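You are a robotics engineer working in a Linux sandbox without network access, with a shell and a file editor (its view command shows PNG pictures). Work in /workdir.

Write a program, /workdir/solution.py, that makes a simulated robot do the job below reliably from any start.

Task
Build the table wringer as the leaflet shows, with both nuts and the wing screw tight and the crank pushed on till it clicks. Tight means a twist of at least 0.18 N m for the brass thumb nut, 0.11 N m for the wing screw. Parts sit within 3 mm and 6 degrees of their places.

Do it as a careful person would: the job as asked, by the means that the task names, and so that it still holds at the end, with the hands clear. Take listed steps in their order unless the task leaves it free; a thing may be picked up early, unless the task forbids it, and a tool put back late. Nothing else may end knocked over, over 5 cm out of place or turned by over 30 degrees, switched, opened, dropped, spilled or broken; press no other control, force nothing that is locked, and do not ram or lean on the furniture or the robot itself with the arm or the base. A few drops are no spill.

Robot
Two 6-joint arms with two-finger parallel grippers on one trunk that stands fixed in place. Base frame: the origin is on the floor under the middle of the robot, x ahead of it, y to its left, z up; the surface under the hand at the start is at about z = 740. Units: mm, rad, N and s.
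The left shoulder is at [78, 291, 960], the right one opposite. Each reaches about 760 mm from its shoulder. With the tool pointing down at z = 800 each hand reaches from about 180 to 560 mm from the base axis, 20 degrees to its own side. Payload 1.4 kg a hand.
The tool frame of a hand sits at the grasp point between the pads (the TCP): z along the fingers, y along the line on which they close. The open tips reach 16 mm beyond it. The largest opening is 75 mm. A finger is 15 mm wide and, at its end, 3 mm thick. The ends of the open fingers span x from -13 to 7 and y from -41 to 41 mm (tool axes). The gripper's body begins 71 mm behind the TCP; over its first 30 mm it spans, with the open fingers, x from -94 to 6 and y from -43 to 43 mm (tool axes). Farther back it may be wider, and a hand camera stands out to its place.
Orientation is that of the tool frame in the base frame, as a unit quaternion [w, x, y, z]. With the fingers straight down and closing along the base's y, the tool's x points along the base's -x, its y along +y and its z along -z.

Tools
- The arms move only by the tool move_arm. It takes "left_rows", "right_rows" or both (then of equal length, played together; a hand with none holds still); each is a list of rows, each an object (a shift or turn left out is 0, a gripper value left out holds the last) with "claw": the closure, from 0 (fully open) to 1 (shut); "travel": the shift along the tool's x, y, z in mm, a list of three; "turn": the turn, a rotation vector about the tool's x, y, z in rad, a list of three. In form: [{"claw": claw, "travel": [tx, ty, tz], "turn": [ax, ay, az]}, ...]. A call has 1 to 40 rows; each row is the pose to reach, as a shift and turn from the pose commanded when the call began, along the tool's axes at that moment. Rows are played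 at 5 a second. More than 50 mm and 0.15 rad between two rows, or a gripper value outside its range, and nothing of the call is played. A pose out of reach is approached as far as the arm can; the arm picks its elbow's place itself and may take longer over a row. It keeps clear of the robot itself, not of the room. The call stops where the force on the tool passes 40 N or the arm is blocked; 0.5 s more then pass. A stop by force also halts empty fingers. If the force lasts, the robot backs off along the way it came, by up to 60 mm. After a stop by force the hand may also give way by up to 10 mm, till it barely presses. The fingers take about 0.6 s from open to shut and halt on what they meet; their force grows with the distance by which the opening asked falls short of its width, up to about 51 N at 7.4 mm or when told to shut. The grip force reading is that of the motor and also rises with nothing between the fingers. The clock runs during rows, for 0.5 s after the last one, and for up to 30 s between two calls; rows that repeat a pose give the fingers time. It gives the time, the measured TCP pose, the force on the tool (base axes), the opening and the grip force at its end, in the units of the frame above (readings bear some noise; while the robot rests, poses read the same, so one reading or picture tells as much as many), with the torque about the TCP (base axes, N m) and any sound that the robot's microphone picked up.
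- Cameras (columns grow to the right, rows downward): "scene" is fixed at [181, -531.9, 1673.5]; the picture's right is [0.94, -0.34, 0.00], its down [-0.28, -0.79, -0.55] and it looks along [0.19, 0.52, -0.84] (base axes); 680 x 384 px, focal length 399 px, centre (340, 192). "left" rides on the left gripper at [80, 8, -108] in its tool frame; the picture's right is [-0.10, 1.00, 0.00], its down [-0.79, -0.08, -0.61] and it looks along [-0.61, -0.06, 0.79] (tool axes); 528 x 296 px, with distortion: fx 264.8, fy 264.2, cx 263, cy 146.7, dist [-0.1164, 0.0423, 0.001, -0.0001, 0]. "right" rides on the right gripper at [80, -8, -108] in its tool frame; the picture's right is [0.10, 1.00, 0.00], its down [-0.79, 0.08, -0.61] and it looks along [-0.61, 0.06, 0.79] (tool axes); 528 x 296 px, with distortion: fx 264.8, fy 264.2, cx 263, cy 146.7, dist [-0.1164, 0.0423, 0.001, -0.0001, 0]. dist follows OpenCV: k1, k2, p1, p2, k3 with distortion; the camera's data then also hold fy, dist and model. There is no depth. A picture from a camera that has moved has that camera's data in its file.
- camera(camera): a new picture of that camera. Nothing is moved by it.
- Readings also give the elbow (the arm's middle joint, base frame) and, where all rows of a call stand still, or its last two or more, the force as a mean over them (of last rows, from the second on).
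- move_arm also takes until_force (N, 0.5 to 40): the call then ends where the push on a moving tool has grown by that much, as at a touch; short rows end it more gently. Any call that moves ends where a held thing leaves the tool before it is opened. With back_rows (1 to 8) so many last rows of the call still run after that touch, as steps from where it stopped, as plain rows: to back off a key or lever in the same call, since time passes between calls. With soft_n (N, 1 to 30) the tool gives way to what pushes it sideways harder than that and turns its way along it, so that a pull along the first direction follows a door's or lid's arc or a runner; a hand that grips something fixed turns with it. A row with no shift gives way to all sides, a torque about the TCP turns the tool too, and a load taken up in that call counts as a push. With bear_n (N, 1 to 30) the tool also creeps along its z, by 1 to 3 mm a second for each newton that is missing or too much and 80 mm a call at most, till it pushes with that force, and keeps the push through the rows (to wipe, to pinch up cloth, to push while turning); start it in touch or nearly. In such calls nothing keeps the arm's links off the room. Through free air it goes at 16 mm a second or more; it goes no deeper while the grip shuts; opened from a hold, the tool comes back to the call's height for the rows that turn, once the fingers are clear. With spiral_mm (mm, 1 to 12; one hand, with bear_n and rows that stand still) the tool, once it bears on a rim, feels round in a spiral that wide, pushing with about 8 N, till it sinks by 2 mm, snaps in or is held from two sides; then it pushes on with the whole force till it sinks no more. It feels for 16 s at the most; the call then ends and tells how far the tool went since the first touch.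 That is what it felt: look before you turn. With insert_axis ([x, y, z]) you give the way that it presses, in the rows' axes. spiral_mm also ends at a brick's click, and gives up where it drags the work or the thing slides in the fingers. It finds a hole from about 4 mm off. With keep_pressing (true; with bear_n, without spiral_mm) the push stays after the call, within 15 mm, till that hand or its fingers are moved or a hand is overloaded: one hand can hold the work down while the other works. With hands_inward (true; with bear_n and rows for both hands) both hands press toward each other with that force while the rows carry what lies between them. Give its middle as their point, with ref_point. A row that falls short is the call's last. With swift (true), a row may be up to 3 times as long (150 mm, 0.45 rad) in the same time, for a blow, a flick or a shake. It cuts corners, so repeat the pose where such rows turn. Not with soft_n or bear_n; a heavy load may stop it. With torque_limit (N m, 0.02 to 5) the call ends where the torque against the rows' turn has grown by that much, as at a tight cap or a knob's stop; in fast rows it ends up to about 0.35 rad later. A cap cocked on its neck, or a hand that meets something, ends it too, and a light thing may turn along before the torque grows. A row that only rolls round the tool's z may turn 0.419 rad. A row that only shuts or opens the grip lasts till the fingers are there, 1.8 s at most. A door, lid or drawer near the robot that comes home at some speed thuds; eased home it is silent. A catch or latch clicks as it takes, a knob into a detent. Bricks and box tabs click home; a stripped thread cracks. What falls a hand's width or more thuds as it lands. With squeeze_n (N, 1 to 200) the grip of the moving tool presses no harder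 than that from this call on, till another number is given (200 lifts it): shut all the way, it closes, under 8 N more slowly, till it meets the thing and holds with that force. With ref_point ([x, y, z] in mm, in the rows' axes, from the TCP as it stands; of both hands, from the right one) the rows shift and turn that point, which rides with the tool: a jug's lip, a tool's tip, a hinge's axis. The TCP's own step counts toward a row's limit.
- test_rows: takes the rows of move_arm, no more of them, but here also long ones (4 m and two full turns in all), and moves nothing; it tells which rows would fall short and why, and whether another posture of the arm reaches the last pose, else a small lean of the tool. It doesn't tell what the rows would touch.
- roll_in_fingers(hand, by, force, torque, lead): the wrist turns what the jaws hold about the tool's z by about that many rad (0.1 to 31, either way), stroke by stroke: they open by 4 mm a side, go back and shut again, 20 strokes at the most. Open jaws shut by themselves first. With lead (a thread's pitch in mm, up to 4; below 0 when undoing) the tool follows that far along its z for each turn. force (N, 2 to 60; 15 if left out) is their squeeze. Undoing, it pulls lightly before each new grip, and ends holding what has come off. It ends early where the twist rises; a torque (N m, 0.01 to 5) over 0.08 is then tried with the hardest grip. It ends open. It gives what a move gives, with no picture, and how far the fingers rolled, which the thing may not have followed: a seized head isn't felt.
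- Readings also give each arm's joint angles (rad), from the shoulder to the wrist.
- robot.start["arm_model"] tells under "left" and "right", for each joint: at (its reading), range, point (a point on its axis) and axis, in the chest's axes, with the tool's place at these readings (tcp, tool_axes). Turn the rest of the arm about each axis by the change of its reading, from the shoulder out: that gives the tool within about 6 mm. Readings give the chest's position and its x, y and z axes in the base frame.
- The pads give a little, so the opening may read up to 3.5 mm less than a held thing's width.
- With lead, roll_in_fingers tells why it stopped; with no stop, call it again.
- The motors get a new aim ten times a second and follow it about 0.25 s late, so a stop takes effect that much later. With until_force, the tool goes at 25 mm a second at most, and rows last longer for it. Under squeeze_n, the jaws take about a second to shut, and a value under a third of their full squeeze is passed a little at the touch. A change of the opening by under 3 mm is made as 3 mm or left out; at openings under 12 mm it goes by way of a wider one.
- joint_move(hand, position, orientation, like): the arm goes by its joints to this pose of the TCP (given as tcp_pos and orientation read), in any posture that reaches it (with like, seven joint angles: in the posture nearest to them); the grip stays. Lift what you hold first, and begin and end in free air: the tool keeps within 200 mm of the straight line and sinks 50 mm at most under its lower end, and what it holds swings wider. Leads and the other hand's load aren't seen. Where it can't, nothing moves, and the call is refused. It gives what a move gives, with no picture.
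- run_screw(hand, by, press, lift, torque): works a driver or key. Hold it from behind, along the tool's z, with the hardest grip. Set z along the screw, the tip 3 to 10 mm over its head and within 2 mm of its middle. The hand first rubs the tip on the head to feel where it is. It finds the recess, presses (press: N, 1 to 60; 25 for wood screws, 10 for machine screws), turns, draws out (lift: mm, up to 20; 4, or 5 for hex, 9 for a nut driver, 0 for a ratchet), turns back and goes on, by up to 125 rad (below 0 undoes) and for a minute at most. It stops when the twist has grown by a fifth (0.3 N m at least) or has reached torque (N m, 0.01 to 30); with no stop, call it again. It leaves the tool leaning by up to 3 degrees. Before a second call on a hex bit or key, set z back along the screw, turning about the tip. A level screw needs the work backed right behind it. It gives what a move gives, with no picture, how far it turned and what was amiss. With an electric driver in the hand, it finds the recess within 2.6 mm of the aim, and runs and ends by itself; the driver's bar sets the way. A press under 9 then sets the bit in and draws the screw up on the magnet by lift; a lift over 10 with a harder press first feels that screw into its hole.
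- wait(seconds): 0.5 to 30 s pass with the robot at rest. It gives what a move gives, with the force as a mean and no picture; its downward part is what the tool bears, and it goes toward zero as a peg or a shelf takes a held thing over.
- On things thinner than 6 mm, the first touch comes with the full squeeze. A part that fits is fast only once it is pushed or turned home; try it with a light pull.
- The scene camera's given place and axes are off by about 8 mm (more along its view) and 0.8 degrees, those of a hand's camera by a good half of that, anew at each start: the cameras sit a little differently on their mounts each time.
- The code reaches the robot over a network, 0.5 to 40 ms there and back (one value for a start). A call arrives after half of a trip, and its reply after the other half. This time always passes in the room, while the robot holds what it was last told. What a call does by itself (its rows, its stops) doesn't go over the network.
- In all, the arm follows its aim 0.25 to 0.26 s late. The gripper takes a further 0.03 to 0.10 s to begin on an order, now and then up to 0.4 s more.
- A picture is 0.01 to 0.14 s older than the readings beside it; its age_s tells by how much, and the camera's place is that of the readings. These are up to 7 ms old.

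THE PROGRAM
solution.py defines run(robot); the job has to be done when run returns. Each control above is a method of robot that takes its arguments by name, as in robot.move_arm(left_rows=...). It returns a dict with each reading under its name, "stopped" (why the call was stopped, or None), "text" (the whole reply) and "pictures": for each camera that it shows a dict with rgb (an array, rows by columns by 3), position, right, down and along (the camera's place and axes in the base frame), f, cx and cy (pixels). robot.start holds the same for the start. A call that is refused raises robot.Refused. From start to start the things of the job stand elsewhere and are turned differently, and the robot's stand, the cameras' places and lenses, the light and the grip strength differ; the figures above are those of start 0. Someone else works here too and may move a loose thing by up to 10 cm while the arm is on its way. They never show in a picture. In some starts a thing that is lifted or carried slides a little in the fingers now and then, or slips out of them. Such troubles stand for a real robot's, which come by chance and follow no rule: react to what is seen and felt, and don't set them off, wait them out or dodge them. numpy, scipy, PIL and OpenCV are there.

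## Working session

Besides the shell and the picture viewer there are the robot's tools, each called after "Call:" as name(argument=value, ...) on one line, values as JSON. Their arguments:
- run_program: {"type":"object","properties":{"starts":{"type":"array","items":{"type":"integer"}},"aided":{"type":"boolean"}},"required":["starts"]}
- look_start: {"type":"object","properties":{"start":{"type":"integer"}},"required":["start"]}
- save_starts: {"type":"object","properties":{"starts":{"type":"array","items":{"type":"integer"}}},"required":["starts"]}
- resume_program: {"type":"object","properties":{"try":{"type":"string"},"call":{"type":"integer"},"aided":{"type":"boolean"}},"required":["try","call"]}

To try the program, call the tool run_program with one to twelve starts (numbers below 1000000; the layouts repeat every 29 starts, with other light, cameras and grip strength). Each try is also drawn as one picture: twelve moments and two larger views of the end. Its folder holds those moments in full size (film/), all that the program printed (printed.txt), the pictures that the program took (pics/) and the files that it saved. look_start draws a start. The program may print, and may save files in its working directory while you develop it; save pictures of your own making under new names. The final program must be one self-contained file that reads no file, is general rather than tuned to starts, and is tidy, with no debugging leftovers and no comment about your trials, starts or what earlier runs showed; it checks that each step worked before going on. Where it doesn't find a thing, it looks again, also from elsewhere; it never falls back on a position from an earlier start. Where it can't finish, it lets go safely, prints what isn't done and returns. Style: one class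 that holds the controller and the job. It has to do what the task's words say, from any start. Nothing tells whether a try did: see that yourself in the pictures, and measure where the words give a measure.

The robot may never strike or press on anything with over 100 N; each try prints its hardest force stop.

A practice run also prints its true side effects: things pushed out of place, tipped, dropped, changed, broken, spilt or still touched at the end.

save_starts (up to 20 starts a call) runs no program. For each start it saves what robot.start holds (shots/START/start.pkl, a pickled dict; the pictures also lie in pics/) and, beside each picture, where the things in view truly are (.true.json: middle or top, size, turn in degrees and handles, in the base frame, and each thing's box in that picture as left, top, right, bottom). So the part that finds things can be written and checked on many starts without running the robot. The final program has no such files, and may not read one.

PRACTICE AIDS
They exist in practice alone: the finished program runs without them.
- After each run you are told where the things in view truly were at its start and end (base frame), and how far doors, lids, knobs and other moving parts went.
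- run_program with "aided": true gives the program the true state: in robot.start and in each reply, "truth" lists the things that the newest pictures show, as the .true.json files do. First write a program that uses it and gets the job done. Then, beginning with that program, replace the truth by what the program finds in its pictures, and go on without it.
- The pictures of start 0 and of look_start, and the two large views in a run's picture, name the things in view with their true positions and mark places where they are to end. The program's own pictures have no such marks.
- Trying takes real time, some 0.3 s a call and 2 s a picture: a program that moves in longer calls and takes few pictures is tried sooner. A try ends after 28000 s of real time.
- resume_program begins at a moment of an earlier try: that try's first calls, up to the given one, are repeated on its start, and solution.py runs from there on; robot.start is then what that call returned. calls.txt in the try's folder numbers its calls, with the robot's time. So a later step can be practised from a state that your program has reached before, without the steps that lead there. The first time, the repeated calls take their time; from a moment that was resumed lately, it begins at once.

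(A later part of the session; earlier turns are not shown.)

```bash
cd /workdir; cat src/fz_grips.py src/g_filter.py
```

```text
# ---------------------------------------------------------------------------------------------
# How each part may be gripped, and where it belongs.

def grips(points, yaws, tilts, width, depths=(9,), leans=(0,), best=10):
    """Tool poses in a part's axes that pinch it at a depth beyond the TCP; angles in degrees."""
    k, yaw, tilt, lean, depth = grid(range(len(points)), yaws, tilts, leans, depths)
    at = np.array(points, float)[k]
    poses = (shift(at) @ spin("z", yaw * DEG) @ spin("x", lean * DEG) @ spin("y", -tilt * DEG)
             @ DOWN @ shift(0, 0, -depth))
    return Record(poses=poses, width=width, tilts=tilt, leans=lean, costs=(
        ((tilt - best) / 45) ** 2 + (at[:, 0] / 50) ** 2 + abs(lean) / 30 + (depth - depths[0]) / 4))


def joined(*sets):
    return Record(width=sets[0].width, **{key: np.concatenate([vars(one)[key] for one in sets])
                                          for key in ("poses", "tilts", "leans", "costs")})


def clear_of_crank(choice, opening, back=0):
    """Those of some tool poses at which the fingers, drawn back along x, are clear of the crank."""
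    balls = hand_balls("left", opening)
    centres = apply(shift(back, 0, 0) @ choice.poses, balls[:, :3])
    gaps = distance(SHAPES["crank"], centres.reshape(-1, 3)).reshape(len(centres), -1) - balls[:, 3]
    return Record(**{key: value[gaps.min(1) > 2] if np.ndim(value) else value
                     for key, value in vars(choice).items()})


def two_sided(choice):
    """Grips from above, and their mirror images from below."""
    mirrored = np.diag([1, 1, -1, 1]) @ choice.poses @ np.diag([1, -1, 1, 1])
    return joined(choice, Record(**{**vars(choice), "poses": mirrored}))


def pushes():
    """Tool poses in the crank's axes that put the edge of the shut fingertips on the end of its hub."""
    side, slope, roll = grid(np.arange(-120, 121, 20), np.arange(15, 76, 10), np.arange(0, 360, 30))
    turns = spin("x", side * DEG) @ spin("z", -slope * DEG) @ spin("y", -90 * DEG) @ spin("z", roll * DEG)
    tips = (1, 0, 16) - np.clip(4 * turns[:, 0, :3], -1, 1) * (5.5, 2.8, 0)
    return clear_of_crank(Record(poses=shift(21.4, 0, 0) @ turns @ shift(-tips), costs=slope / 60), 0, 4)


PUSHES = pushes()
TILTS = (-30, -20, -10, 0, 10, 20, 30, 38, 45)
ROLLER_GRIPS = grips([(x, 0, 0) for x in (-40, -20, 0, 20, 40)], (0, 180), TILTS[1:], 44, (4, 9, 12))
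GRIPS = {
    "pan": grips([(x, 48.6, 13) for x in (-43, -20, 0, 20, 43)], (0, 180), TILTS[1:], 2.7),
    "bearing": grips([(0, 0, 15)], (90,), TILTS, 25.2, best=0),
    "wooden roller": ROLLER_GRIPS,
    "top roller": ROLLER_GRIPS,
    "block": grips([(0, 0, 21)], (90,), TILTS, 24.8),
    "spring": grips([(0, 0, 19)], (0,), TILTS, 12, (6,)),
    "beam": grips([(x, 0, 12) for x in (-20, 0, 20)], (0,), TILTS, 54, (7,)),
    "collar": grips([(0, 0, 10.5)], (0,), TILTS[1:], 19, (9.5,)),
    "nut": grips([(0, 0, 13)], (0,), TILTS[1:], 26.7, (7,)),
    "screw": grips([(0, 0, 51.5)], (90,), (-90, -70, -50, -42, 0, 42, 50, 70, 90), 49, (12,), best=0),
    "board": joined(
        grips([(x, 0, 10.5) for x in (-40, -20, 0, 20, 40)], (0,), TILTS[1:], 50, (9.5,)),
        *(grips([(x, 0, 6) for x in (-15, 0, 15)], (0,), (0, 15, 30, 45), 50, (depth,), (-lean, lean))
          for lean, depth in ((25, 2), (32, -1)))),
    "guide": grips([(0, 0, 15)], (0,), TILTS, 20.2, (7,)),
    "crank": two_sided(clear_of_crank(grips([(15.4, y, 0) for y in range(21, 42, 4)], (90, -90),
                                            (-45, -38) + TILTS + (50,), 7.5, (9, 12)), 16)),
}


def tugs(points, opening, depths=(7, 10, 13)):
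    return grips(points, range(0, 360, 15), (-30, -20, -10, 0, 15, 30, 40, 45, 49, 52, 55),
                 opening, depths)


def ring(radius, z):
    return [(0, 0, z), (radius, 0, z), (-radius, 0, z), (0, radius, z), (0, -radius, z)]


# Rough holds on things as they lie, for those that are out of the reach of all proper grips. The
# flat ones are not pinched, but drawn along under the fingertips.
TUGS = {
    "pan": tugs([(x, y, 13) for s in SIGNS for x, y in ((87.5 * s, 0), (0, 48.6 * s))], 30),
    "bearing": tugs(ring(5, 13), 52), "block": tugs(ring(5, 20), 52), "nut": tugs(ring(4, 13), 45),
    "collar": tugs(ring(3, 10), 38), "guide": tugs(ring(3, 16), 40),
    "spring": tugs([(x, 0, 12) for x in (-45, 0, 45)], 34, (10, 13)),
    "screw": tugs([(0, 10, 7.8), (0, -8, 7.8)], 74, (11, 13)),
    "crank": tugs([(10, 0, 12), (15, 30, 12), (45, 60, 12)], 48),
    "beam": tugs([(x, y, 23) for x in (-70, -30, 30, 70) for y in (-15, 0, 15)], 24, (16,)),
    "board": tugs([(x, y, 19) for x in (-40, -20, 0, 20, 40) for y in (-14, 0, 14)], 24, (16,)),
}
# With the fingers' closing aslant, the hand can lie flatter and reach a little farther still.
STRETCHES = {kind: grips(ring(8, z), range(0, 360, 15), (45, 50, 55, 60, 65), TUGS[kind].width, (10, 13),
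                         (0, 15, -15, 30, -30))
             for kind, z in (("bearing", 15), ("block", 20), ("nut", 14), ("guide", 17))}
FLAT_THINGS = ("beam", "board")
# What a grip costs that is only a last resort.
POOR = 10

# The motions that leave a part as it was.
HALF_TURNS, ANY_TURN = spin("z", np.array([0, np.pi])), spin("z", np.arange(24) * 15 * DEG)
ROLLS = spin("x", np.array([0, -9, 9, -17, 17, -24, 24, -31, 31]) * DEG)
ALIKE = {"wooden roller": ROLLS, "top roller": ROLLS, "crank": np.eye(4)[None],
         "collar": ANY_TURN, "nut": ANY_TURN, "guide": ANY_TURN}


def seat(kind, x, y, z, touches, free, drops=(0,), rest=0, bias=0, axis=(0, 0, 1)):
    """A part's place in the frame. It may catch at the heights `touches`, is clear of all at the
    height `free`, and may be let go `drops` above its place and `bias` along x from it; a thread
    holds it up by `rest`."""
    level = np.dot((x, y, z), axis)
    return Record(kind=kind, pose=shift(x, y, z) @ spin("x", -90 * DEG * axis[0]), drops=drops,
                  touches=np.subtract(touches, level), free=free - level, rest=rest,
                  bias=np.array([bias, 0, 0]), axis=np.array(axis, float))


STEPS = [
    [seat("pan", 0, 0, 14, (176, 118, 88, 37), 234, (0, 8, 16, 25))],
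    [seat("bearing", 100 * s, 0, 58, (176,), 228, (20, 30, 40, 50, 60, 70), bias=s) for s in SIGNS],
    [seat("wooden roller", 0, 0, 80, (182, 101), 234, (0, 8))],
    [seat("top roller", 0, 0, 124, (182,), 234)],
    [seat("block", 100 * s, 0, 123.5, (176, 168), 228, (12, 18, 26), bias=s) for s in SIGNS],
    [seat("spring", 0, 0, 145, (176,), 224)],
    [seat("beam", 0, 0, 176, (219,), 234)],
    [seat("collar", *stud, 192, (219,), 234) for stud in STUDS],
    [seat("nut", *stud, 204, (219,), 234, rest=8) for stud in STUDS],
    [seat("screw", 0, 0, 167, (196.1,), 211, rest=9)],
    [seat("board", 0, PIN_Y, 88, (99,), 114), seat("board", 0, -PIN_Y, 88, (118,), 133)],
    [seat("guide", PIN_X * s, -PIN_Y, 100, (118,), 133) for s in SIGNS],
    [seat("crank", 118.5, 0, 80, (138,), 160, axis=(1, 0, 0))],
]
# Shifts along the camera's line of sight, for further tries at a part that catches.
ASIDES = (0, 0, 2.5, -2.5)
# How the parts may be turned in their seats; the crank hangs askew till it is pushed home.
WOBBLES = {"screw": spin("z", np.arange(-45, 45, 5) * DEG),
           "crank": twist(np.outer(np.arange(-8, 9, 4).repeat(3), (0, 0, 0, DEG, 0, 0))
                          + np.outer((0, 5, 9) * 5, (0, 0, 0, 0, 0, DEG)))}
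# How far off their seats the parts may lie that nothing centres.
LOOSE = {"pan": 2.4, "spring": 3.0}
# Where a threaded part is pinched to be turned, the least width that it has there, the angle after
# which it looks the same to the fingers, and the twist (N m) to which it is brought.
PITCH = 1.25
THREADS = {"nut": Record(height=13, depth=7, opening=42, least=21, sector=5 * DEG, twist=0.3),
           "screw": Record(height=51.5, depth=7, opening=64, least=10, sector=90 * DEG, twist=0.25)}

# The frame is too heavy to be carried or dragged, but one end of it can be lifted and swung round.
# From these stations (x, yaw and a range of y) the arms reach all of its seats.
STATIONS = np.array([flat(x, y, yaw * DEG) for x, yaws, first, last in (
    (350, (35, 215), -140, 10), (350, (46, 226), -140, 120), (350, (55, 235), -180, 220),
    (364, (28,), -130, 240), (378, (34, 214), -130, 10), (378, (45, 225), -180, 240),
    (378, (55, 64, 235, 244), -180, 70), (406, (35, 215), 30, 240), (406, (46, 226), -180, 10),
    (406, (57, 237), -180, 70), (436, (50, 230), -200, -150), (436, (35, 215), 130, 240))
    for yaw in yaws for y in range(first, last + 1, 25)])
CHEEKS = np.array([(100.0, 0, 0), (-100.0, 0, 0)])
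CHEEK_GRIPS = (grips([(100, 17 * s, 160) for s in SIGNS], (90, -90), (0, 20, 35), 15),
               grips([(100, 0, 160)], (0, 180), (0, 20, 35), 53.2))
HEAVE = 30
FOOTPRINT, WORK_ZONE = (-124.6, 115, 69.3), (-155, 205, 100)
LANDMARKS = skin("frame", 14)[::4]
FIXTURES = ("leaflet", "cradle", "holder")


def apart(poses, others):
    """For two stacks of the frame's poses, how far its two cheeks have to go from one to the other."""
    a, b = ((apply(T, CHEEKS) @ (1, 1j, 0)).astype("c8") for T in (poses, others))
    return abs(a[:, None, 0] - b[:, 0]) + abs(a[:, None, 1] - b[:, 1])


def swinging(end, angle, shares):
    """The frame's motion while one end swings; it turns on the leading corner of the other."""
    x, y = np.where(end > 0, FOOTPRINT[0], FOOTPRINT[1]), 55 * end * np.sign(angle)
    return about(np.stack([x, y, 0 * x], -1), spin("z", angle * shares))


def thing_at(kind, pose):
    return Record(kind=kind, model=SHAPES[kind], pose=pose, hand=None, seat=None, sits=False,
                  lost=False, unsure=False, snags=0)


# The things to be found, the larger ones first, and the first views of each hand.
GROUPS = [{"beam": 1, "pan": 1, "wooden roller": 1, "spring": 1}, {"top roller": 1},
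          {"board": 2, "crank": 1},
          {"holder": 1, "screw": 1, "block": 2, "bearing": 2, "nut": 2, "guide": 2, "collar": 2}]
VIEWS = [(240, 480, 1020, 20, 3), (330, 480, 1060, 15, 15), (330, 400, 1025, 85, 0),
         (330, 200, 1025, 60, 0), (330, 120, 1060, -15, 15), (240, 130, 1020, -20, 3),
         (330, 330, 1025, -80, 0), (300, 520, 1020, -60, 0)]


CELLS = np.stack(grid(np.arange(170, 730, 20), np.arange(-720, 721, 20), TABLE + 8), 1)
class Wringer:
    """The controller of both arms, and the job."""

    def __init__(self, robot):
        self.robot, self.reply = robot, robot.start
        count = len(ARM_SPREAD)
        self.cov = np.diag(np.tile(ARM_SPREAD ** 2, 2))
        self.arm_slot = {"left": slice(0, count), "right": slice(count, 2 * count)}
        self.errors = {hand: ARM_USUAL.copy() for hand in HANDS}
        self.seen_at = {hand: np.zeros(6) for hand in HANDS}
        self.order = {hand: self.reading(hand) for hand in HANDS}
        self.opening = dict.fromkeys(HANDS, OPEN)
        self.load, self.mishaps = dict.fromkeys(HANDS), {hand: [] for hand in HANDS}
        self.mount, self.given, self.lens = {}, {}, {}
        self.things, self.frame, self.table, self.clicked = [], None, None, False
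        self.bearable, self.jolted = POOR, set()
        self.random = np.random.default_rng(0)

    # -- what is known: the errors of the arms and the places of the things --------------------

    def add_thing(self, kind, pose, spread=(8.0, 0.1)):
        thing = thing_at(kind, pose)
        thing.slot = len(self.cov)
        self.cov = np.pad(self.cov, (0, 3))
        self.things.append(thing)
        self.doubt(thing, *spread)
        return thing

    def doubt(self, thing, mm, rad):
        """Keeps the thing's pose as a guess that is only this good."""
        slot = slice(thing.slot, thing.slot + 3)
        self.cov[slot] = self.cov[:, slot] = 0
        self.cov[slot, slot] = np.diag([mm ** 2, mm ** 2, rad ** 2])

    def follows(self, things):
        """How the filter's state changes when these things shift and turn with the frame."""
        G = np.zeros((len(self.cov), 3))
        for thing in things:
            x, y = (thing.pose - self.frame.pose)[:2, 3]
            G[thing.slot:thing.slot + 3] = (1, 0, -y), (0, 1, x), (0, 0, 1)
        return G

    def loosen(self, thing, mm, rad):
        """Allows for a thing having moved a little; the frame takes its parts along."""
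        if thing is self.frame:
            G = self.follows([t for t in self.things if t.seat or t is thing])
        else:
            G = np.eye(len(self.cov))[:, thing.slot:thing.slot + 3]
        self.cov += G * np.square((mm, mm, rad)) @ G.T

    def attach(self, thing, spot, pose):
        """From now on a part's place is known as well as the frame's, but for its play."""
        thing.seat, thing.pose = spot, pose
        self.doubt(thing, 0, 0)
        A = np.eye(len(self.cov))
        A[:, self.frame.slot:self.frame.slot + 3] += self.follows([thing])
        self.cov = A @ self.cov @ A.T
        self.loosen(thing, 0.8, 0.8 / thing.model.radius)

    def forget_local(self, hand, q):
        """The local part of an arm's error holds only near the posture where it was seen."""
        keep = np.exp(-norm(q - self.seen_at[hand]) / 0.5)
        self.seen_at[hand] = q
        rows = np.arange(len(self.cov))[self.arm_slot[hand]][LOCAL]
        self.errors[hand][LOCAL] *= keep
        self.cov[rows] *= keep
        self.cov[:, rows] *= keep
        self.cov[rows, rows] += (1 - keep ** 2) * ARM_SPREAD[LOCAL] ** 2

    def shake(self, hand, rad):
        """Allows for the play in an arm's joints having shifted."""
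        rows = np.arange(len(self.cov))[self.arm_slot[hand]][LOCAL]
        self.cov[rows, rows] += (rad * np.array([0.4, 0.4, 0.4, 1, 1, 1])) ** 2

    def eye(self, pic):
        return true_tool(pic.hand, pic.q, self.errors[pic.hand]) @ self.mount[pic.hand]

    def expect(self, pic, thing):
        """The thing's pose in the camera's axes, and its derivative by the filter's state."""
        self.forget_local(pic.hand, pic.q)
        nudges = 1e-3 * ARM_SPREAD
        errors = self.errors[pic.hand] + np.r_[[0 * nudges], np.diag(nudges)]
        T = inv(true_tool(pic.hand, pic.q, errors) @ self.mount[pic.hand]) @ thing.pose
        H = np.zeros((6, len(self.cov)))
        H[:, self.arm_slot[pic.hand]] = untwist(inv(T[0]) @ T[1:]).T / nudges
        H[:3, thing.slot:thing.slot + 2] = thing.pose[:2, :3].T
        H[3:, thing.slot + 2] = thing.pose[2, :3]
        return T[0], H

    def occluders(self, pic, thing):
        back = inv(self.eye(pic))
        others = [(o.model, back @ o.pose) for o in self.things
                  if o is not thing and not o.hand and not o.lost]
        load = self.load[pic.hand]
        if inv(back)[0, 3] < SHELF.high[0]:
            others.append((SHELF, back))
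        if load and load is not thing:
            others.append((load.model, inv(self.mount[pic.hand]) @ load.held))
        return others

    def measure(self, pic, thing, start=None, least=0.55):
        """Fits a resting thing in a picture; a good fit goes into the filter."""
        expected, H = self.expect(pic, thing)
        sight = inv(expected)[:3, 3] - thing.model.middle
        floor = np.diag([0.12 ** 2] * 3 + [(0.08 * DEG) ** 2] * 3) + thing.model.slack
        floor[:3, :3] += np.outer(sight, sight) * 0.003 ** 2
        spread = H @ self.cov @ H.T + floor
        blur = np.sqrt(np.trace(spread[:3, :3]) + np.trace(spread[3:, 3:]) * thing.model.radius ** 2 / 3)
        reach = np.clip(1.5 * blur * pic.focal[0] / norm(sight), 3, 10 if start is None else 6)
        reaches = [r for r in (reach, 0.55 * reach) if r > 2.5] + [2.5]
        fit = fit_edges(pic, thing.model, expected, spread, self.occluders(pic, thing), start, reaches)
        miss = untwist(inv(expected) @ fit.T)
        fit.surprise = miss @ np.linalg.solve(spread, miss)
        fit.good = fit.share >= least and fit.count >= 12 and fit.surprise < 60
        if fit.good:
            damp = np.linalg.inv(2 * np.eye(6) + fit.info @ floor)
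            info, pull = damp @ fit.info, damp @ (fit.info + np.linalg.inv(spread)) @ miss
            gain = self.cov @ H.T @ np.linalg.inv(np.eye(6) + info @ (spread - floor))
            self.cov -= gain @ info @ H @ self.cov
            self.cov = (self.cov + self.cov.T) / 2
            self.correct(gain @ pull)
        return fit

    def correct(self, change):
        for hand in HANDS:
            self.errors[hand] += change[self.arm_slot[hand]]
        for thing in self.things:
            dx, dy, turn = change[thing.slot:thing.slot + 3]
            thing.pose = shift(dx, dy, 0) @ about(thing.pose[:3, 3], spin("z", turn)) @ thing.pose
```

```bash
cd /workdir; cat src/k_survey.py; sed -n 1,165p src/h_find.py | grep -n "def " ; cat src/e_parts.py
```

```text
    # -- looking round --------------------------------------------------------------------------

    def learn_cameras(self):
        """Finds how each camera sits on its hand, from pictures of the fingers."""
        rows = {}
        for hand in HANDS:
            goal = pointing(hand, *VIEWS[0])
            steps = untwist(inv(self.order[hand]) @ between(self.order[hand], goal, 12))
            rows[hand + "_rows"] = [{"travel": v[:3].tolist(), "turn": v[3:].tolist()} for v in steps]
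            self.order[hand] = goal
        self.call("move_arm", **rows)
        shots = {hand: [] for hand in HANDS}
        for opening in (50, 25, 5):
            rows = [{"claw": 1 - opening / OPEN}] * 2
            self.call("move_arm", left_rows=rows, right_rows=rows)
            for hand in HANDS:
                pic = picture(self.robot.camera(camera=hand)["pictures"][hand])
                shots[hand].append((pic, self.width(hand), inv(self.reading(hand)) @ pic.given))
                self.opening[hand] = opening
        for hand in HANDS:
            given = np.array([shot[2] for shot in shots[hand]])
            self.given[hand] = given[0] @ twist(np.median(untwist(inv(given[0]) @ given), 0))
            self.mount[hand] = fit_mount(hand, [shot[:2] for shot in shots[hand]])[0]
            self.lens[hand] = shots[hand][0][0]

    def survey(self):
        """Finds the frame and all the other things."""
        pics = []
        for aside in (0, -45):
            for hand in HANDS:
                for x, y, *rest in VIEWS:
                    self.go(hand, pointing(hand, x, y + aside, *rest))
                    pics.append(self.look(hand))
                self.go(hand, PARKED[hand])
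            if self.find_frame(pics):
                break
        else:
            raise Setback("the frame is not to be seen")
        self.find_leaflet(pics)
        self.collect(pics)
        self.comb(np.exp(-((CELLS[:, 1] - self.frame.pose[1, 3] + 100) / 520) ** 4), pics, 14)
        self.table = np.array([self.table_edge(pics, side * DEG) for side in (90, 180, 270)])

    def table_edge(self, pics, side):
        """The first straight step in colour beyond the things on one side, as a plane."""
        corners = np.concatenate([apply(t.pose, t.model.corners) for t in self.things])
        turns = spin("z", side + np.arange(-4, 5) * DEG)
        local = apply(inv(turns), corners[corners[:, 0] < 650])
        out = local[..., 0].max(1)[:, None] + np.arange(-16, 320, 4)
        lengthwise = np.linspace(local[4, :, 1].min(), local[4, :, 1].max(), 16)
        points = np.stack(np.broadcast_arrays(out[..., None], lengthwise, TABLE), -1)
        steps = []
        for pic in pics:
            seen = apply(inv(self.eye(pic)) @ turns[:, None], points)
            tone = np.log(sample(pic.rgb, project(pic, seen)) + 8)
            tone[~in_view(pic, seen)] = np.nan
            steps.append(tone[:, 4:] - tone[:, :-4])
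        steps = np.ma.masked_invalid(np.concatenate(steps, 2))
        size = np.ma.median(abs(steps).max(-1), 2).filled(0) * (steps.count(2)[..., 0] > 8)
        first = np.argmax(size.max(0) > 0.22)
        size = (size * (size > 0.22))[:, first:first + 14]
        k, far = np.unravel_index(size.argmax(), size.shape)
        return np.r_[turns[k, :2, 0], 12 - out[k, first + far + 2]]

    def find_frame(self, pics):
        """Takes in the frame; tells whether the pictures show it."""
        model, found = SHAPES["frame"], []
        for pic in pics:
            for pose in self.guesses(pic, self.free_pixels(pic), "frame", np.eye(4), []):
                fit = fit_edges(pic, model, inv(self.eye(pic)) @ pose,
                                np.diag([225] * 3 + [0.0025, 0.0025, 0.01]), reaches=(8, 5, 3, 2.5))
                found.append(((fit.share - 0.7) * fit.count, pose, pic))
        found = sorted((f for f in found if f[0] > 0), key=lambda f: -f[0])
        if not found:
            return False
        self.frame = self.add_thing("frame", found[0][1], (25, 0.12))
        left = list({id(pic): pic for pic in [f[2] for f in found] + pics}.values())
        for rounds in range(2):
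            left = [pic for pic in left if not self.locate(pic, self.frame, 0.65).good]
            self.face(self.frame, pics)
        return True

    def find_leaflet(self, pics):
        """The leaflet leans behind the things, facing the robot; its white face gives it away."""
        x, y = grid(np.arange(540, 900, 10), np.arange(-450, 560, 14))
        up, across = grid(np.r_[-0.12, -0.05, 0.03:1:0.13, 1.08], np.r_[-250, -224, -200:201:40, 224, 250])
        signs = np.where((abs(up - 0.5) < 0.5) & (abs(across) < 211), 1, -1)
        poses, votes = flat(x, y, 0), 0
        for pic in pics:
            white = self.free_pixels(pic) * ((pic.odds["paper"] > 0.3) - np.float32(0.25))
            seen = apply(inv(self.eye(pic)) @ poses, np.c_[150 * up, across, 5 + 260 * up])
            votes += (sample(white, project(pic, seen)) * in_view(pic, seen)) @ signs
        leaflet = self.add_thing("leaflet", poses[votes.argmax()], (10, 0.05))
        for pic in pics:
            self.measure(pic, leaflet, least=0.6)

    def face(self, thing, pics):
        """Turns a thing end for end if the pictures agree better with that."""
        poses, votes = thing.pose @ HALF_TURNS, np.zeros(2)
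        for pic, k in product(pics, (0, 1)):
            fit = fit_edges(pic, thing.model, inv(self.eye(pic)) @ poses[k],
                            np.diag([1] * 3 + [1e-4] * 3), self.occluders(pic, thing), reaches=(2.5,))
            if fit.count:
                telling = abs(distance(thing.model, apply(HALF_TURNS[1], fit.edges.points))) > 2
                votes[k] += (fit.edges.found - 0.5) @ (fit.edges.weights * telling)
        thing.pose, thing.unsure = poses[votes.argmax()], np.ptp(votes) < 12

    def tell_ends(self, roller):
        """Takes more pictures till it is plain at which end of a roller its long shaft is."""
        ends, pics = apply(roller.pose, [(126, 0, 0), (-126, 0, 0)]), []
        while roller.unsure and len(pics) < 4:
            pics.append(self.look_at(ends))
            self.anchor(pics[-1])
            self.locate(pics[-1], roller)
            self.face(roller, pics)
        roller.unsure = False

    def missing(self, group):
        counts = {kind: count - sum(t.kind == kind and not t.lost for t in self.things)
                  for kind, count in group.items()}
        return {kind: count for kind, count in counts.items() if count > 0}

    def collect(self, pics):
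        """Takes in those of the missing things that these pictures show."""
        for thorough, group in product((False, True) if len(pics) > 1 else (True,), GROUPS):
            wanted = self.missing(group)
            for kind, pose in self.find(wanted, pics, thorough) if wanted else ():
                thing = next((t for t in self.things if t.kind == kind and t.lost), None)
                thing = thing or self.add_thing(kind, pose)
                thing.pose, thing.lost, thing.seat = pose, False, None
                self.doubt(thing, 6, 0.08)
                for pic in pics:
                    self.locate(pic, thing, 0.7)
                if kind == "wooden roller":
                    self.face(thing, pics)
        rollers = [t for t in self.things if "roller" in t.kind]
        if len(rollers) == 2 and not self.all_of("cradle"):
            x, y, _ = (rollers[0].pose[:3, 3] + rollers[1].pose[:3, 3]) / 2
            cradle = self.add_thing("cradle", flat(x, y, yaw_of(rollers[0].pose)), (4, 0.03))
            for pic in pics:
                self.locate(pic, cradle, 0.6)
            for roller in rollers:
                x, y, z = apply(inv(cradle.pose), roller.pose[:3, 3])
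                turn = np.pi * (abs(yaw_of(inv(cradle.pose) @ roller.pose)) > 1.5)
                roller.pose = cradle.pose @ shift(x, 41 * np.sign(y), z) @ spin("z", turn)
                self.doubt(roller, 2, 0.02)

    def all_of(self, kind):
        return [thing for thing in self.things if thing.kind == kind]

    def sight(self, hand, eyes, points, exact=True):
        """How closely cameras at these poses see each of some points; 0 where it is hidden."""
        lens = self.lens[hand]
        lens.hidden = hand_mask(lens, self.mount[hand], self.opening[hand])
        seen = apply(inv(eyes), points)
        inner = (abs(project(lens, seen) - lens.centre) < lens.centre - 22).all(-1)
        steep = np.clip((eyes[:, 2:3, 3] - points[:, 2]) / norm(seen) / 0.7, 0.2, 1)
        near = (np.minimum(260 / norm(seen), 1.3) * steep) ** 2 * (in_view(lens, seen) & inner)
        screens = [(SHELF, np.eye(4))] + [(thing.model, inv(thing.pose)) for thing in self.things
                                          if not (thing.hand or thing.lost) and thing.model.radius > 60]
        for (eye, row), (model, back) in product(zip(eyes, near), screens) if exact else ():
            if row.any():
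                start, shown = apply(back, eye[:3, 3]), np.flatnonzero(row)
                rays = apply(back, points[shown]) - start
                row[shown] *= (1 - cast(model, start, rays)[0]) * norm(rays) < 3
        return near

    def viewpoint(self, points, weights, hands=HANDS):
        """The hand and the pose from which some points are seen best."""
        best, count = (0, None, None), 500
        for hand in hands:
            targets = points[self.random.choice(len(points), count, p=weights / weights.sum())]
            yaw, tilt, lean, away = self.random.uniform((-2, -0.3, -0.4, 190), (2, 0.9, 0.4, 380),
                                                        (count, 4)).T
            heading = np.arctan2(*(targets - shoulder(hand))[:, 1::-1].T)
            turns = (spin("z", heading) @ spin("y", -tilt) @ spin("x", lean) @ spin("z", yaw) @ DOWN)
            line = self.mount[hand][:3, 3] + np.outer(away, (-0.42, 0, 0.91))
            tools = shift(targets) @ turns @ shift(-line)
            tools = tools[self.reach(hand, tools) > 0.12]
            effort = 1 + norm(tools[:, :3, 3] - self.tool(hand)[:3, 3]) / 1500
            merit = self.sight(hand, tools @ self.mount[hand], points, False) @ weights / effort
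            order = np.argsort(-merit)[:60]
            if len(order):
                order = order[self.clearance(hand, tools[order], self.opening[hand], alone=True) > 25][:16]
            for k in order:
                merit = self.sight(hand, tools[[k]] @ self.mount[hand], points)[0] @ weights / effort[k]
                best = max(best, (merit, hand, tools[k]), key=lambda b: b[0])
        return best[1:]

    def look_at(self, points, hands=HANDS):
        """Takes a picture of some points from a good place."""
        for _ in range(5):
            hand, tool = self.viewpoint(points, np.ones(len(points)), hands)
            if hand:
                self.travel(hand, tool, 5)
                return self.look(hand)
        raise Setback("no camera can be brought to where it is needed")

    def comb(self, weights, pics, tries):
        """Takes more pictures of the likely cells of the table till no part is missing."""
        def discount(pic):
            weights[:] *= np.exp(-2.5 * self.sight(pic.hand, self.eye(pic)[None], CELLS)[0])

        weights *= self.gaps(CELLS[None])[0] > 8
        for pic in pics:
            discount(pic)
        for _ in range(tries):
            if not any(map(self.missing, GROUPS)):
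                return
            hand, tool = self.viewpoint(CELLS, weights)
            if hand:
                with suppress(Setback):
                    self.travel(hand, tool, 5)
                pics = pics[-16:] + [self.look(hand)]
                self.anchor(pics[-1])
                self.collect(pics[-1:])
                discount(pics[-1])

    def anchor(self, pic):
        """Corrects the arm's errors by the frame and its beam; tells whether either shows."""
        marks = [self.frame] + [thing for thing in self.all_of("beam") if thing.seat]
        fits = [self.locate(pic, thing, 0.6) for thing in marks]
        if not any(fit.good for fit in fits) and sum(fit.count for fit in fits) > 60:
            self.shake(pic.hand, 0.6 * DEG)
            fits = [self.locate(pic, thing, 0.65) for thing in marks]
        return any(fit.good for fit in fits)

3:    def on_level(self, pic, pixels, z):
9:    def free_pixels(self, pic, but=None):
25:    def slide(self, pic, free, kind, poses, window):
35:    def guesses(self, pic, free, kind, lying, tried):
67:    def judge(self, kind, pose, views):
96:    def rests(self, kind):
105:    def has_place(self, kind, pose, found):
119:    def find(self, wanted, pics, thorough):
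138:    def same(kind, A, B, mm, rad):
143:    def locate(self, pic, thing, least=0.55, insist=False):
# ---------------------------------------------------------------------------------------------
# The wringer. Its x runs along the rollers to the crank, its front is at -y. The origin of each
# part is in the middle of its underside; that of a roller, crank or screw is on its axis.

SIGNS = (1, -1)
STUDS = ((100.0, -16.5), (-100.0, 16.5))
PIN_X, PIN_Y = 60.0, 57.6


def frame_shape():
    pieces = [box(-124.6, 115, -69.3, 69.3, 3, 13.6, "green"),
              prism([(-24, 13.6), (24, 13.6), (14, 99.6), (-14, 99.6)], "x", -123, -119.4, "red")]
    for stud in STUDS:
        pieces += [rod(stud, "z", 175.5, 215.8, 3.7, "steel"),
                   rod(stud, "z", 215.8, 219.5, 3.7, "steel", 2.2)]
    for s in SIGNS:
        pieces.append(prism([(-49.3, 13.6), (49.3, 13.6), (26.6, 58), (-26.6, 58)], "x",
                            s * 92.5, s * 107.5, "green"))
        for t in SIGNS:
            pin, tip = (s * PIN_X, t * PIN_Y), 93.3 if t > 0 else 112.3
            post = [(6.9, 58), (26.6, 58), (26.6, 175.5), (10.8, 175.5), (6.9, 169.8)]
            pieces += [prism([(t * y, z) for y, z in post], "x", s * 92.5, s * 107.5, "green"),
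                       rod(pin, "z", 13.6, 87.9, 5.6, "green"), rod(pin, "z", 87.9, tip, 4, "steel"),
                       rod(pin, "z", tip, tip + 5.4, 4, "steel", 2.8)]
    return solid(pieces, 4)


def slider_shape(x, y, core, prongs, stuff):
    """A bearing or pressure block: a core between two flanges, each with two prongs."""
    pieces = [box(-8.95, 8.95, -5.55, 5.55, *core, stuff)]
    for s in SIGNS:
        pieces.append(box(s * 8.95, s * x, -y, y, *core, stuff))
        pieces += [box(s * 8.95, s * x, t * 7.25, t * y, *prongs, stuff) for t in SIGNS]
    return solid(pieces, 1.5)


def pan_shape():
    floor = [(s * x, t * y) for s, t, order in ((1, 1, 1), (-1, 1, -1), (-1, -1, 1), (1, -1, -1))
             for x, y in ((88.8, 45), (84, 49.9))[::order]]
    pieces = [prism(floor, "z", 0, 2, "white")]
    for s in SIGNS:
        for low, high, stuff in ((0, 19.9, "wall"), (19.9, 20, "rim")):
            pieces += [box(-84, 84, s * 47.2, s * 49.9, low, high, stuff),
                       box(s * 86.1, s * 88.8, -45, 45, low, high, stuff)]
    return solid(pieces, 4)


def roller_shape(long_end, stuff):
    return solid([rod((0, 0), "x", -85.4, 85.4, 22, stuff), rod((0, 0), "x", -115.6, -85.4, 6, "steel"),
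                  rod((0, 0), "x", 85.4, long_end, 6, "steel")])


def spring_shape():
    bow = ((0, 20.6), (20, 19.2), (45, 13.6), (80, 8.3), (117.8, 8.3))
    pieces = [box(s * 115.3, s * 117.8, -6, 6, 0, 5.8, "blue") for s in SIGNS]
    pieces += [prism([(s * a, b), (s * c, d), (s * c, d - 2.5), (s * a, b - 2.5)], "y", -6, 6, "blue")
               for s in SIGNS for (a, b), (c, d) in zip(bow, bow[1:])]
    return solid(pieces)


def screw_shape():
    wing = [box(-23.9, 23.9, -2.3, 2.3, 44.13, 59.57, "black"),
            box(-23.9, 23.9, -5.57, 5.57, 47.4, 56.3, "black")]
    wing += [rod((s * 2.3, z), "x", -22.9, 22.9, 3.3, "black") for s in SIGNS for z in (47.4, 56.3)]
    return solid(wing + [rod((0, 0), "z", 40.3, 57.5, 7.8, "black"), rod((0, 0), "z", 2, 40.3, 3.85, "steel"),
                         rod((0, 0), "z", 0, 2, 2.3, "steel", 3.85)], 1.5, rocking=5 * DEG)


def crank_shape():
    return solid([rod((0, 0), "x", 0, 21.4, 11.7, "red"), rod((0, 0), "x", -0.02, 0.01, 6.9, "hole"),
                  box(12.1, 18.7, 9, 65.4, -7.4, 7.4, "red"),
                  rod((60, 0), "x", 18.7, 25.7, 5, "beech", 12), rod((60, 0), "x", 25.7, 66, 12, "beech"),
                  rod((60, 0), "x", 66, 69, 12, "beech", 10.5)], 2)


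SHAPES = {
    "frame": frame_shape(),
    "pan": pan_shape(),
    "bearing": slider_shape(12.6, 14, (0, 15.8), (15.8, 21.3), "brass"),
    "wooden roller": roller_shape(137, "beech"),
    "top roller": roller_shape(115.6, "white"),
    "block": slider_shape(12.4, 13.6, (7.3, 25.9), (0, 7.3), "black"),
    "spring": spring_shape(),
    "beam": solid([box(-114, 114, -27, 27, 0, 16, "red"), rod((0, 0), "z", 16, 20.1, 10.4, "brass"),
                   hole((0, 0), 20.1, 4.45)] + [hole(stud, 16, 4.45) for stud in STUDS]),
    "collar": solid([rod((0, 0), "z", 0, 12, 9.5, "steel"), hole((0, 0), 12, 4.3)], 1.5),
    "nut": solid([rod((0, 0), "z", 5.2, 17, 13.35, "brass"), hole((0, 0), 17, 4.15)], 1.5),
    "screw": screw_shape(),
    "board": solid([box(-80, 80, -25, 25, 0, 12, "wood")]
                   + [hole((s * PIN_X, 0), 12, 4.7) for s in SIGNS]),
    "guide": solid([rod((0, 0), "z", 0, 22, 10.1, "yellow"), hole((0, 0), 22, 4.4)], 1.5),
    "crank": crank_shape(),
    "holder": solid([box(-21.7, 21.7, -21.7, 21.7, 0, 37.5, "wood"), hole((0, 0), 37.5, 4.85)], 2),
    "cradle": solid([box(-82, 82, -72, 72, 0, 8, "wood")]
                    + [box(-75, 75, s * y - 3, s * y + 3, 8, 15, "wood")
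                       for s in SIGNS for y in (21, 61)], 4),
    "leaflet": solid([prism([(0, 5), (150, 265), (152, 264), (2, 4)], "y", -211, 211, "paper")], 8),
}
# The front of the robot's own beam, which may hide things from a hand's camera.
SHELF = solid([box(100, 157, y, y + 80, 800, 843, "black") for y in range(-400, 400, 80)], 40)
# How a thing lies on the table, where it does not stand on its origin; on what else it may lie.
LYING = {"wooden roller": shift(0, 0, 22), "top roller": shift(0, 0, 22), "crank": shift(0, 0, 11.9),
         "screw": shift(0, 40, 7.8) @ spin("x", 90 * DEG)}
FLIPPED_CRANK = LYING["crank"] @ spin("x", np.pi)
SUPPORTS = {"wooden roller": ("cradle", 8), "top roller": ("cradle", 8), "board": ("holder", 37.5)}
# Into how many like sectors a turn about the vertical divides; 0 for round things.
FOLDS = {"frame": 1, "wooden roller": 1, "screw": 1, "crank": 1, "leaflet": 1, "holder": 4,
         "collar": 0, "nut": 0, "guide": 0}


@lru_cache(None)
def skin(kind, step=9):
    """Points spread evenly over a thing."""
    model = SHAPES[kind]
    step = min(model.radius / 3, step)
    points = np.stack(grid(*(np.linspace(a, b, int((b - a) / step) + 2)
                             for a, b in zip(model.low, model.high))), 1)
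    return points[abs(distance(model, points) + step / 6) < step / 2]
```

```bash
cd /workdir; for d in runs/03[0-9]_* runs/04*; do [ -f $d/log.txt ] || continue; grep -E "TUG|tugged" $d/log.txt | head -8 | sed -e "s#^#${d#runs/} #" -e 's/  */ /g' | cut -c1-130; done | awk '/TUG/{if(l)print l; l=$0} /tugged/{sub(/.*tugged to/,"=>"); print l,$0; l=""} END{if(l)print l}' | tail -50
```

```text
041_start144 241 438s TUG bearing left [700.4 75.6 740. ] z [ 79. 4. -62.] y [ -5. 100. 0.] reach 0.093
041_start144 250 459s TUG bearing left [701.2 75.2 740. ] z [ 79. 1. -62.] y [ -2. 100. 0.] reach 0.097
041_start144 250 459s TUG bearing left [701.2 75.2 740. ] z [ 79. 1. -62.] y [ -2. 100. 0.] reach 0.097
041_start144 250 459s TUG bearing left [701.2 75.2 740. ] z [ 79. 1. -62.] y [ -2. 100. 0.] reach 0.097
041_start144 250 459s TUG bearing left [701.2 75.2 740. ] z [ 79. 1. -62.] y [ -2. 100. 0.] reach 0.097
041_start144 250 459s TUG bearing left [701.2 75.2 740. ] z [ 79. 1. -62.] y [ -2. 100. 0.] reach 0.097
041_start144 250 459s TUG bearing left [701.2 75.2 740. ] z [ 79. 1. -62.] y [ -2. 100. 0.] reach 0.097
041_start144 h,T=s.rough_hold(th); p=th.pose[:3,3].copy(); s.log('TUG',th.kind,h,p,'z',(100*T[:3,2]).round(),'y',(100*T[:3,1]).rou
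041_start149 219 383s TUG bearing left [744.7 233.1 740. ] z [ 77. 14. -62.] y [-37. 89. -26.] reach 0.116 => [739.2 260.5 740. ]
041_start149 231 407s TUG bearing left [739.2 260.5 740. ] z [ 73. 29. -62.] y [-37. 93. 0.] reach 0.052
041_start149 237 416s TUG bearing left [737.9 258.2 740. ] z [ 73. 30. -62.] y [-38. 93. 0.] reach 0.041
041_start149 244 428s TUG bearing left [737.6 261.7 740. ] z [ 73. 29. -62.] y [-37. 93. 0.] reach 0.065
041_start149 249 438s TUG bearing left [737.1 260.8 740. ] z [ 73. 29. -62.] y [-37. 93. 0.] reach 0.065
041_start149 255 451s TUG bearing left [739.1 256.7 740. ] z [ 73. 29. -62.] y [-37. 93. 0.] reach 0.034 => [682.7 165.4 740. ]
041_start155 59 110s TUG beam left [224.1 204.3 740. ] z [ 0. 0. -100.] y [99. 15. 0.] reach 0.287 => [294. 197. 740.]
041_start155 120 224s TUG bearing left [404.6 309.7 740. ] z [ 0. 0. -100.] y [-66. 75. 0.] reach 0.902 => [348.8 320.7 740. ]
041_start155 1001 1597s TUG screw right [ 279.4 -180.8 747.8] z [ 0. -0. -100.] y [-99. 12. 0.] reach 0.575 => [ 330.3 -110.1 747.8]
041_start156 1018 1766s TUG board right [ 709.2 -425.7 740. ] z [ 70. -9. -71.] y [13. 99. 0.] reach 0.216 => [ 715.4 -428.1 740. ]
041_start156 1027 1787s TUG board right [ 715.4 -428.1 740. ] z [ 70. -11. -71.] y [15. 99. 0.] reach 0.174 => [ 716.6 -427.3 740. ]
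041_start156 1035 1804s TUG board right [ 716.6 -427.3 740. ] z [ 70. -10. -71.] y [14. 99. 0.] reach 0.168 => [ 717. -426.2 740. ]
041_start156 1043 1820s TUG board right [ 717. -426.2 740. ] z [ 70. -10. -71.] y [14. 99. 0.] reach 0.168 => [ 717.2 -428.6 740. ]
041_start157 92 206s TUG board right [ 575.5 -316.3 740. ] z [ 0. 0. -100.] y [-96. -30. 0.] reach 0.223 => [ 583.6 -369.6 740. ]
041_start157 104 234s TUG board right [ 583.6 -369.6 740. ] z [ 26. 1. -97.] y [ -4. 100. 0.] reach 0.203 => [ 581.8 -382.6 740. ]
041_start157 812 1370s TUG collar right [ 717. -139.3 740. ] z [ 73. 20. -66.] y [-26. 97. 0.] reach 0.05 => [ 730. -134.6 740. ]
041_start159 374 559s TUG block right [ 659.3 -168.4 740. ] z [ 63. -11. -77.] y [18. 98. 0.] reach 0.24 => [ 489.5 -342.7 740. ]
041_start160 362 671s TUG bearing left [367.2 67.8 740. ] z [ 0. 0. -100.] y [ 84. -54. 0.] reach 0.668 => [342.7 58.7 740. ]
```

```bash
cd /workdir; cp -r src tmp/src_041; cat dev/ed.py; cat dev/s13.py; cat dev/s10.py; cat dev/allideal.sh; grep -n "TUGS\|STRETCHES\|rough_hold\|tug_way\|FLAT_THINGS" src/*.py dev/*.py | cut -c1-110 | grep -v "^src/j_plan\|^src/l_hands"; sed -n 1,94p src/b_geometry.py | grep -n -A6 "^def \(apply\|grid\|shift\)"
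```

```text
import os
def _f(f): return '/workdir/'+f if '/' in f else f'/workdir/src/{f}.py'
def sub(f,a,b,c=1):
    f=_f(f); s=open(f).read(); assert a in s,(f,a); open(f,'w').write(s.replace(a,b,c))
def cut(f,a,b,new):
    f=_f(f); s=open(f).read(); i=s.index(a); j=s.index(b,i) if b else len(s); open(f,'w').write(s[:i]+new+s[j:])
def script(s):
    if s.frame is None: s.learn_cameras(); s.survey(); s.ck('survey')
    s.dump()
    for t in list(s.things):
        if s.movable(t):
            for k in range(5):
                c=s.pick_cost(t)
                if c<=POOR: break
                s.log('far',t.kind,c,[norm((t.pose[:3,3]-shoulder(h))[:2]).round() for h in HANDS])
                if not s.rough_hold(t): break
                s.persist(s.tug,t)
    s.withdraw()
def script(s): s.job()
#!/bin/bash
cd /workdir/dev; export OMP_NUM_THREADS=1
printf '%s\n' "$@" | xargs -P2 -I{} sh -c 'python3 ideal.py 0 {} 2>&1 | cut -c1-230 | tail -5 > ../tmp/ideal_$(echo {} | tr / _).txt'
for p in "$@"; do cat ../tmp/ideal_$(echo $p | tr / _).txt; done
src/fz_grips.py:77:TUGS = {
src/fz_grips.py:88:STRETCHES = {kind: grips(ring(8, z), range(0, 360, 15), (45, 50, 55, 60, 65), TUGS[kind].wi
src/fz_grips.py:91:FLAT_THINGS = ("beam", "board")
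src/n_job.py:9:            if not thing.seat and self.pick_cost(thing) > POOR and self.rough_hold(thing):
dev/hooks.py:78:        h,T=s.rough_hold(th); p=th.pose[:3,3].copy(); s.log('TUG',th.kind,h,p,'z',(100*T[:3,2]
dev/s13.py:10:                if not s.rough_hold(t): break
dev/why2.py:3:    g=TUGS[t.kind]; T=t.pose@inv(LYING.get(t.kind,np.eye(4)))@g.poses; rows=[]
4:def shift(x, y=None, z=None):
5-    p = np.asarray(x, float) if y is None else np.stack(np.broadcast_arrays(x, y, z), -1)
6-    T = np.tile(np.eye(4), p.shape[:-1] + (1, 1))
7-    T[..., :3, 3] = p
8-    return T
9-
10-
--
41:def apply(T, points):
42-    points = np.asarray(points, float)
43-    if points.ndim == 1:
44-        return T[..., :3, :3] @ points + T[..., :3, 3]
45-    return points @ np.swapaxes(T[..., :3, :3], -1, -2) + T[..., None, :3, 3]
46-
47-
--
78:def apply_planes(planes, points):
79-    """How far points lie outside a convex outline in x and y, given by its planes."""
80-    return (points[..., :2] @ planes[:, :2].T + planes[:, 2]).max(-1)
81-
82-
83-def outside(points, zone):
84-    """How far points lie outside a rectangle (x from, x to, half its width in y)."""
--
90:def grid(*axes):
91-    """All combinations of the given values, one array for each axis."""
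92-    return [a.ravel() for a in np.meshgrid(*axes, indexing="ij")]
93-
94-
```

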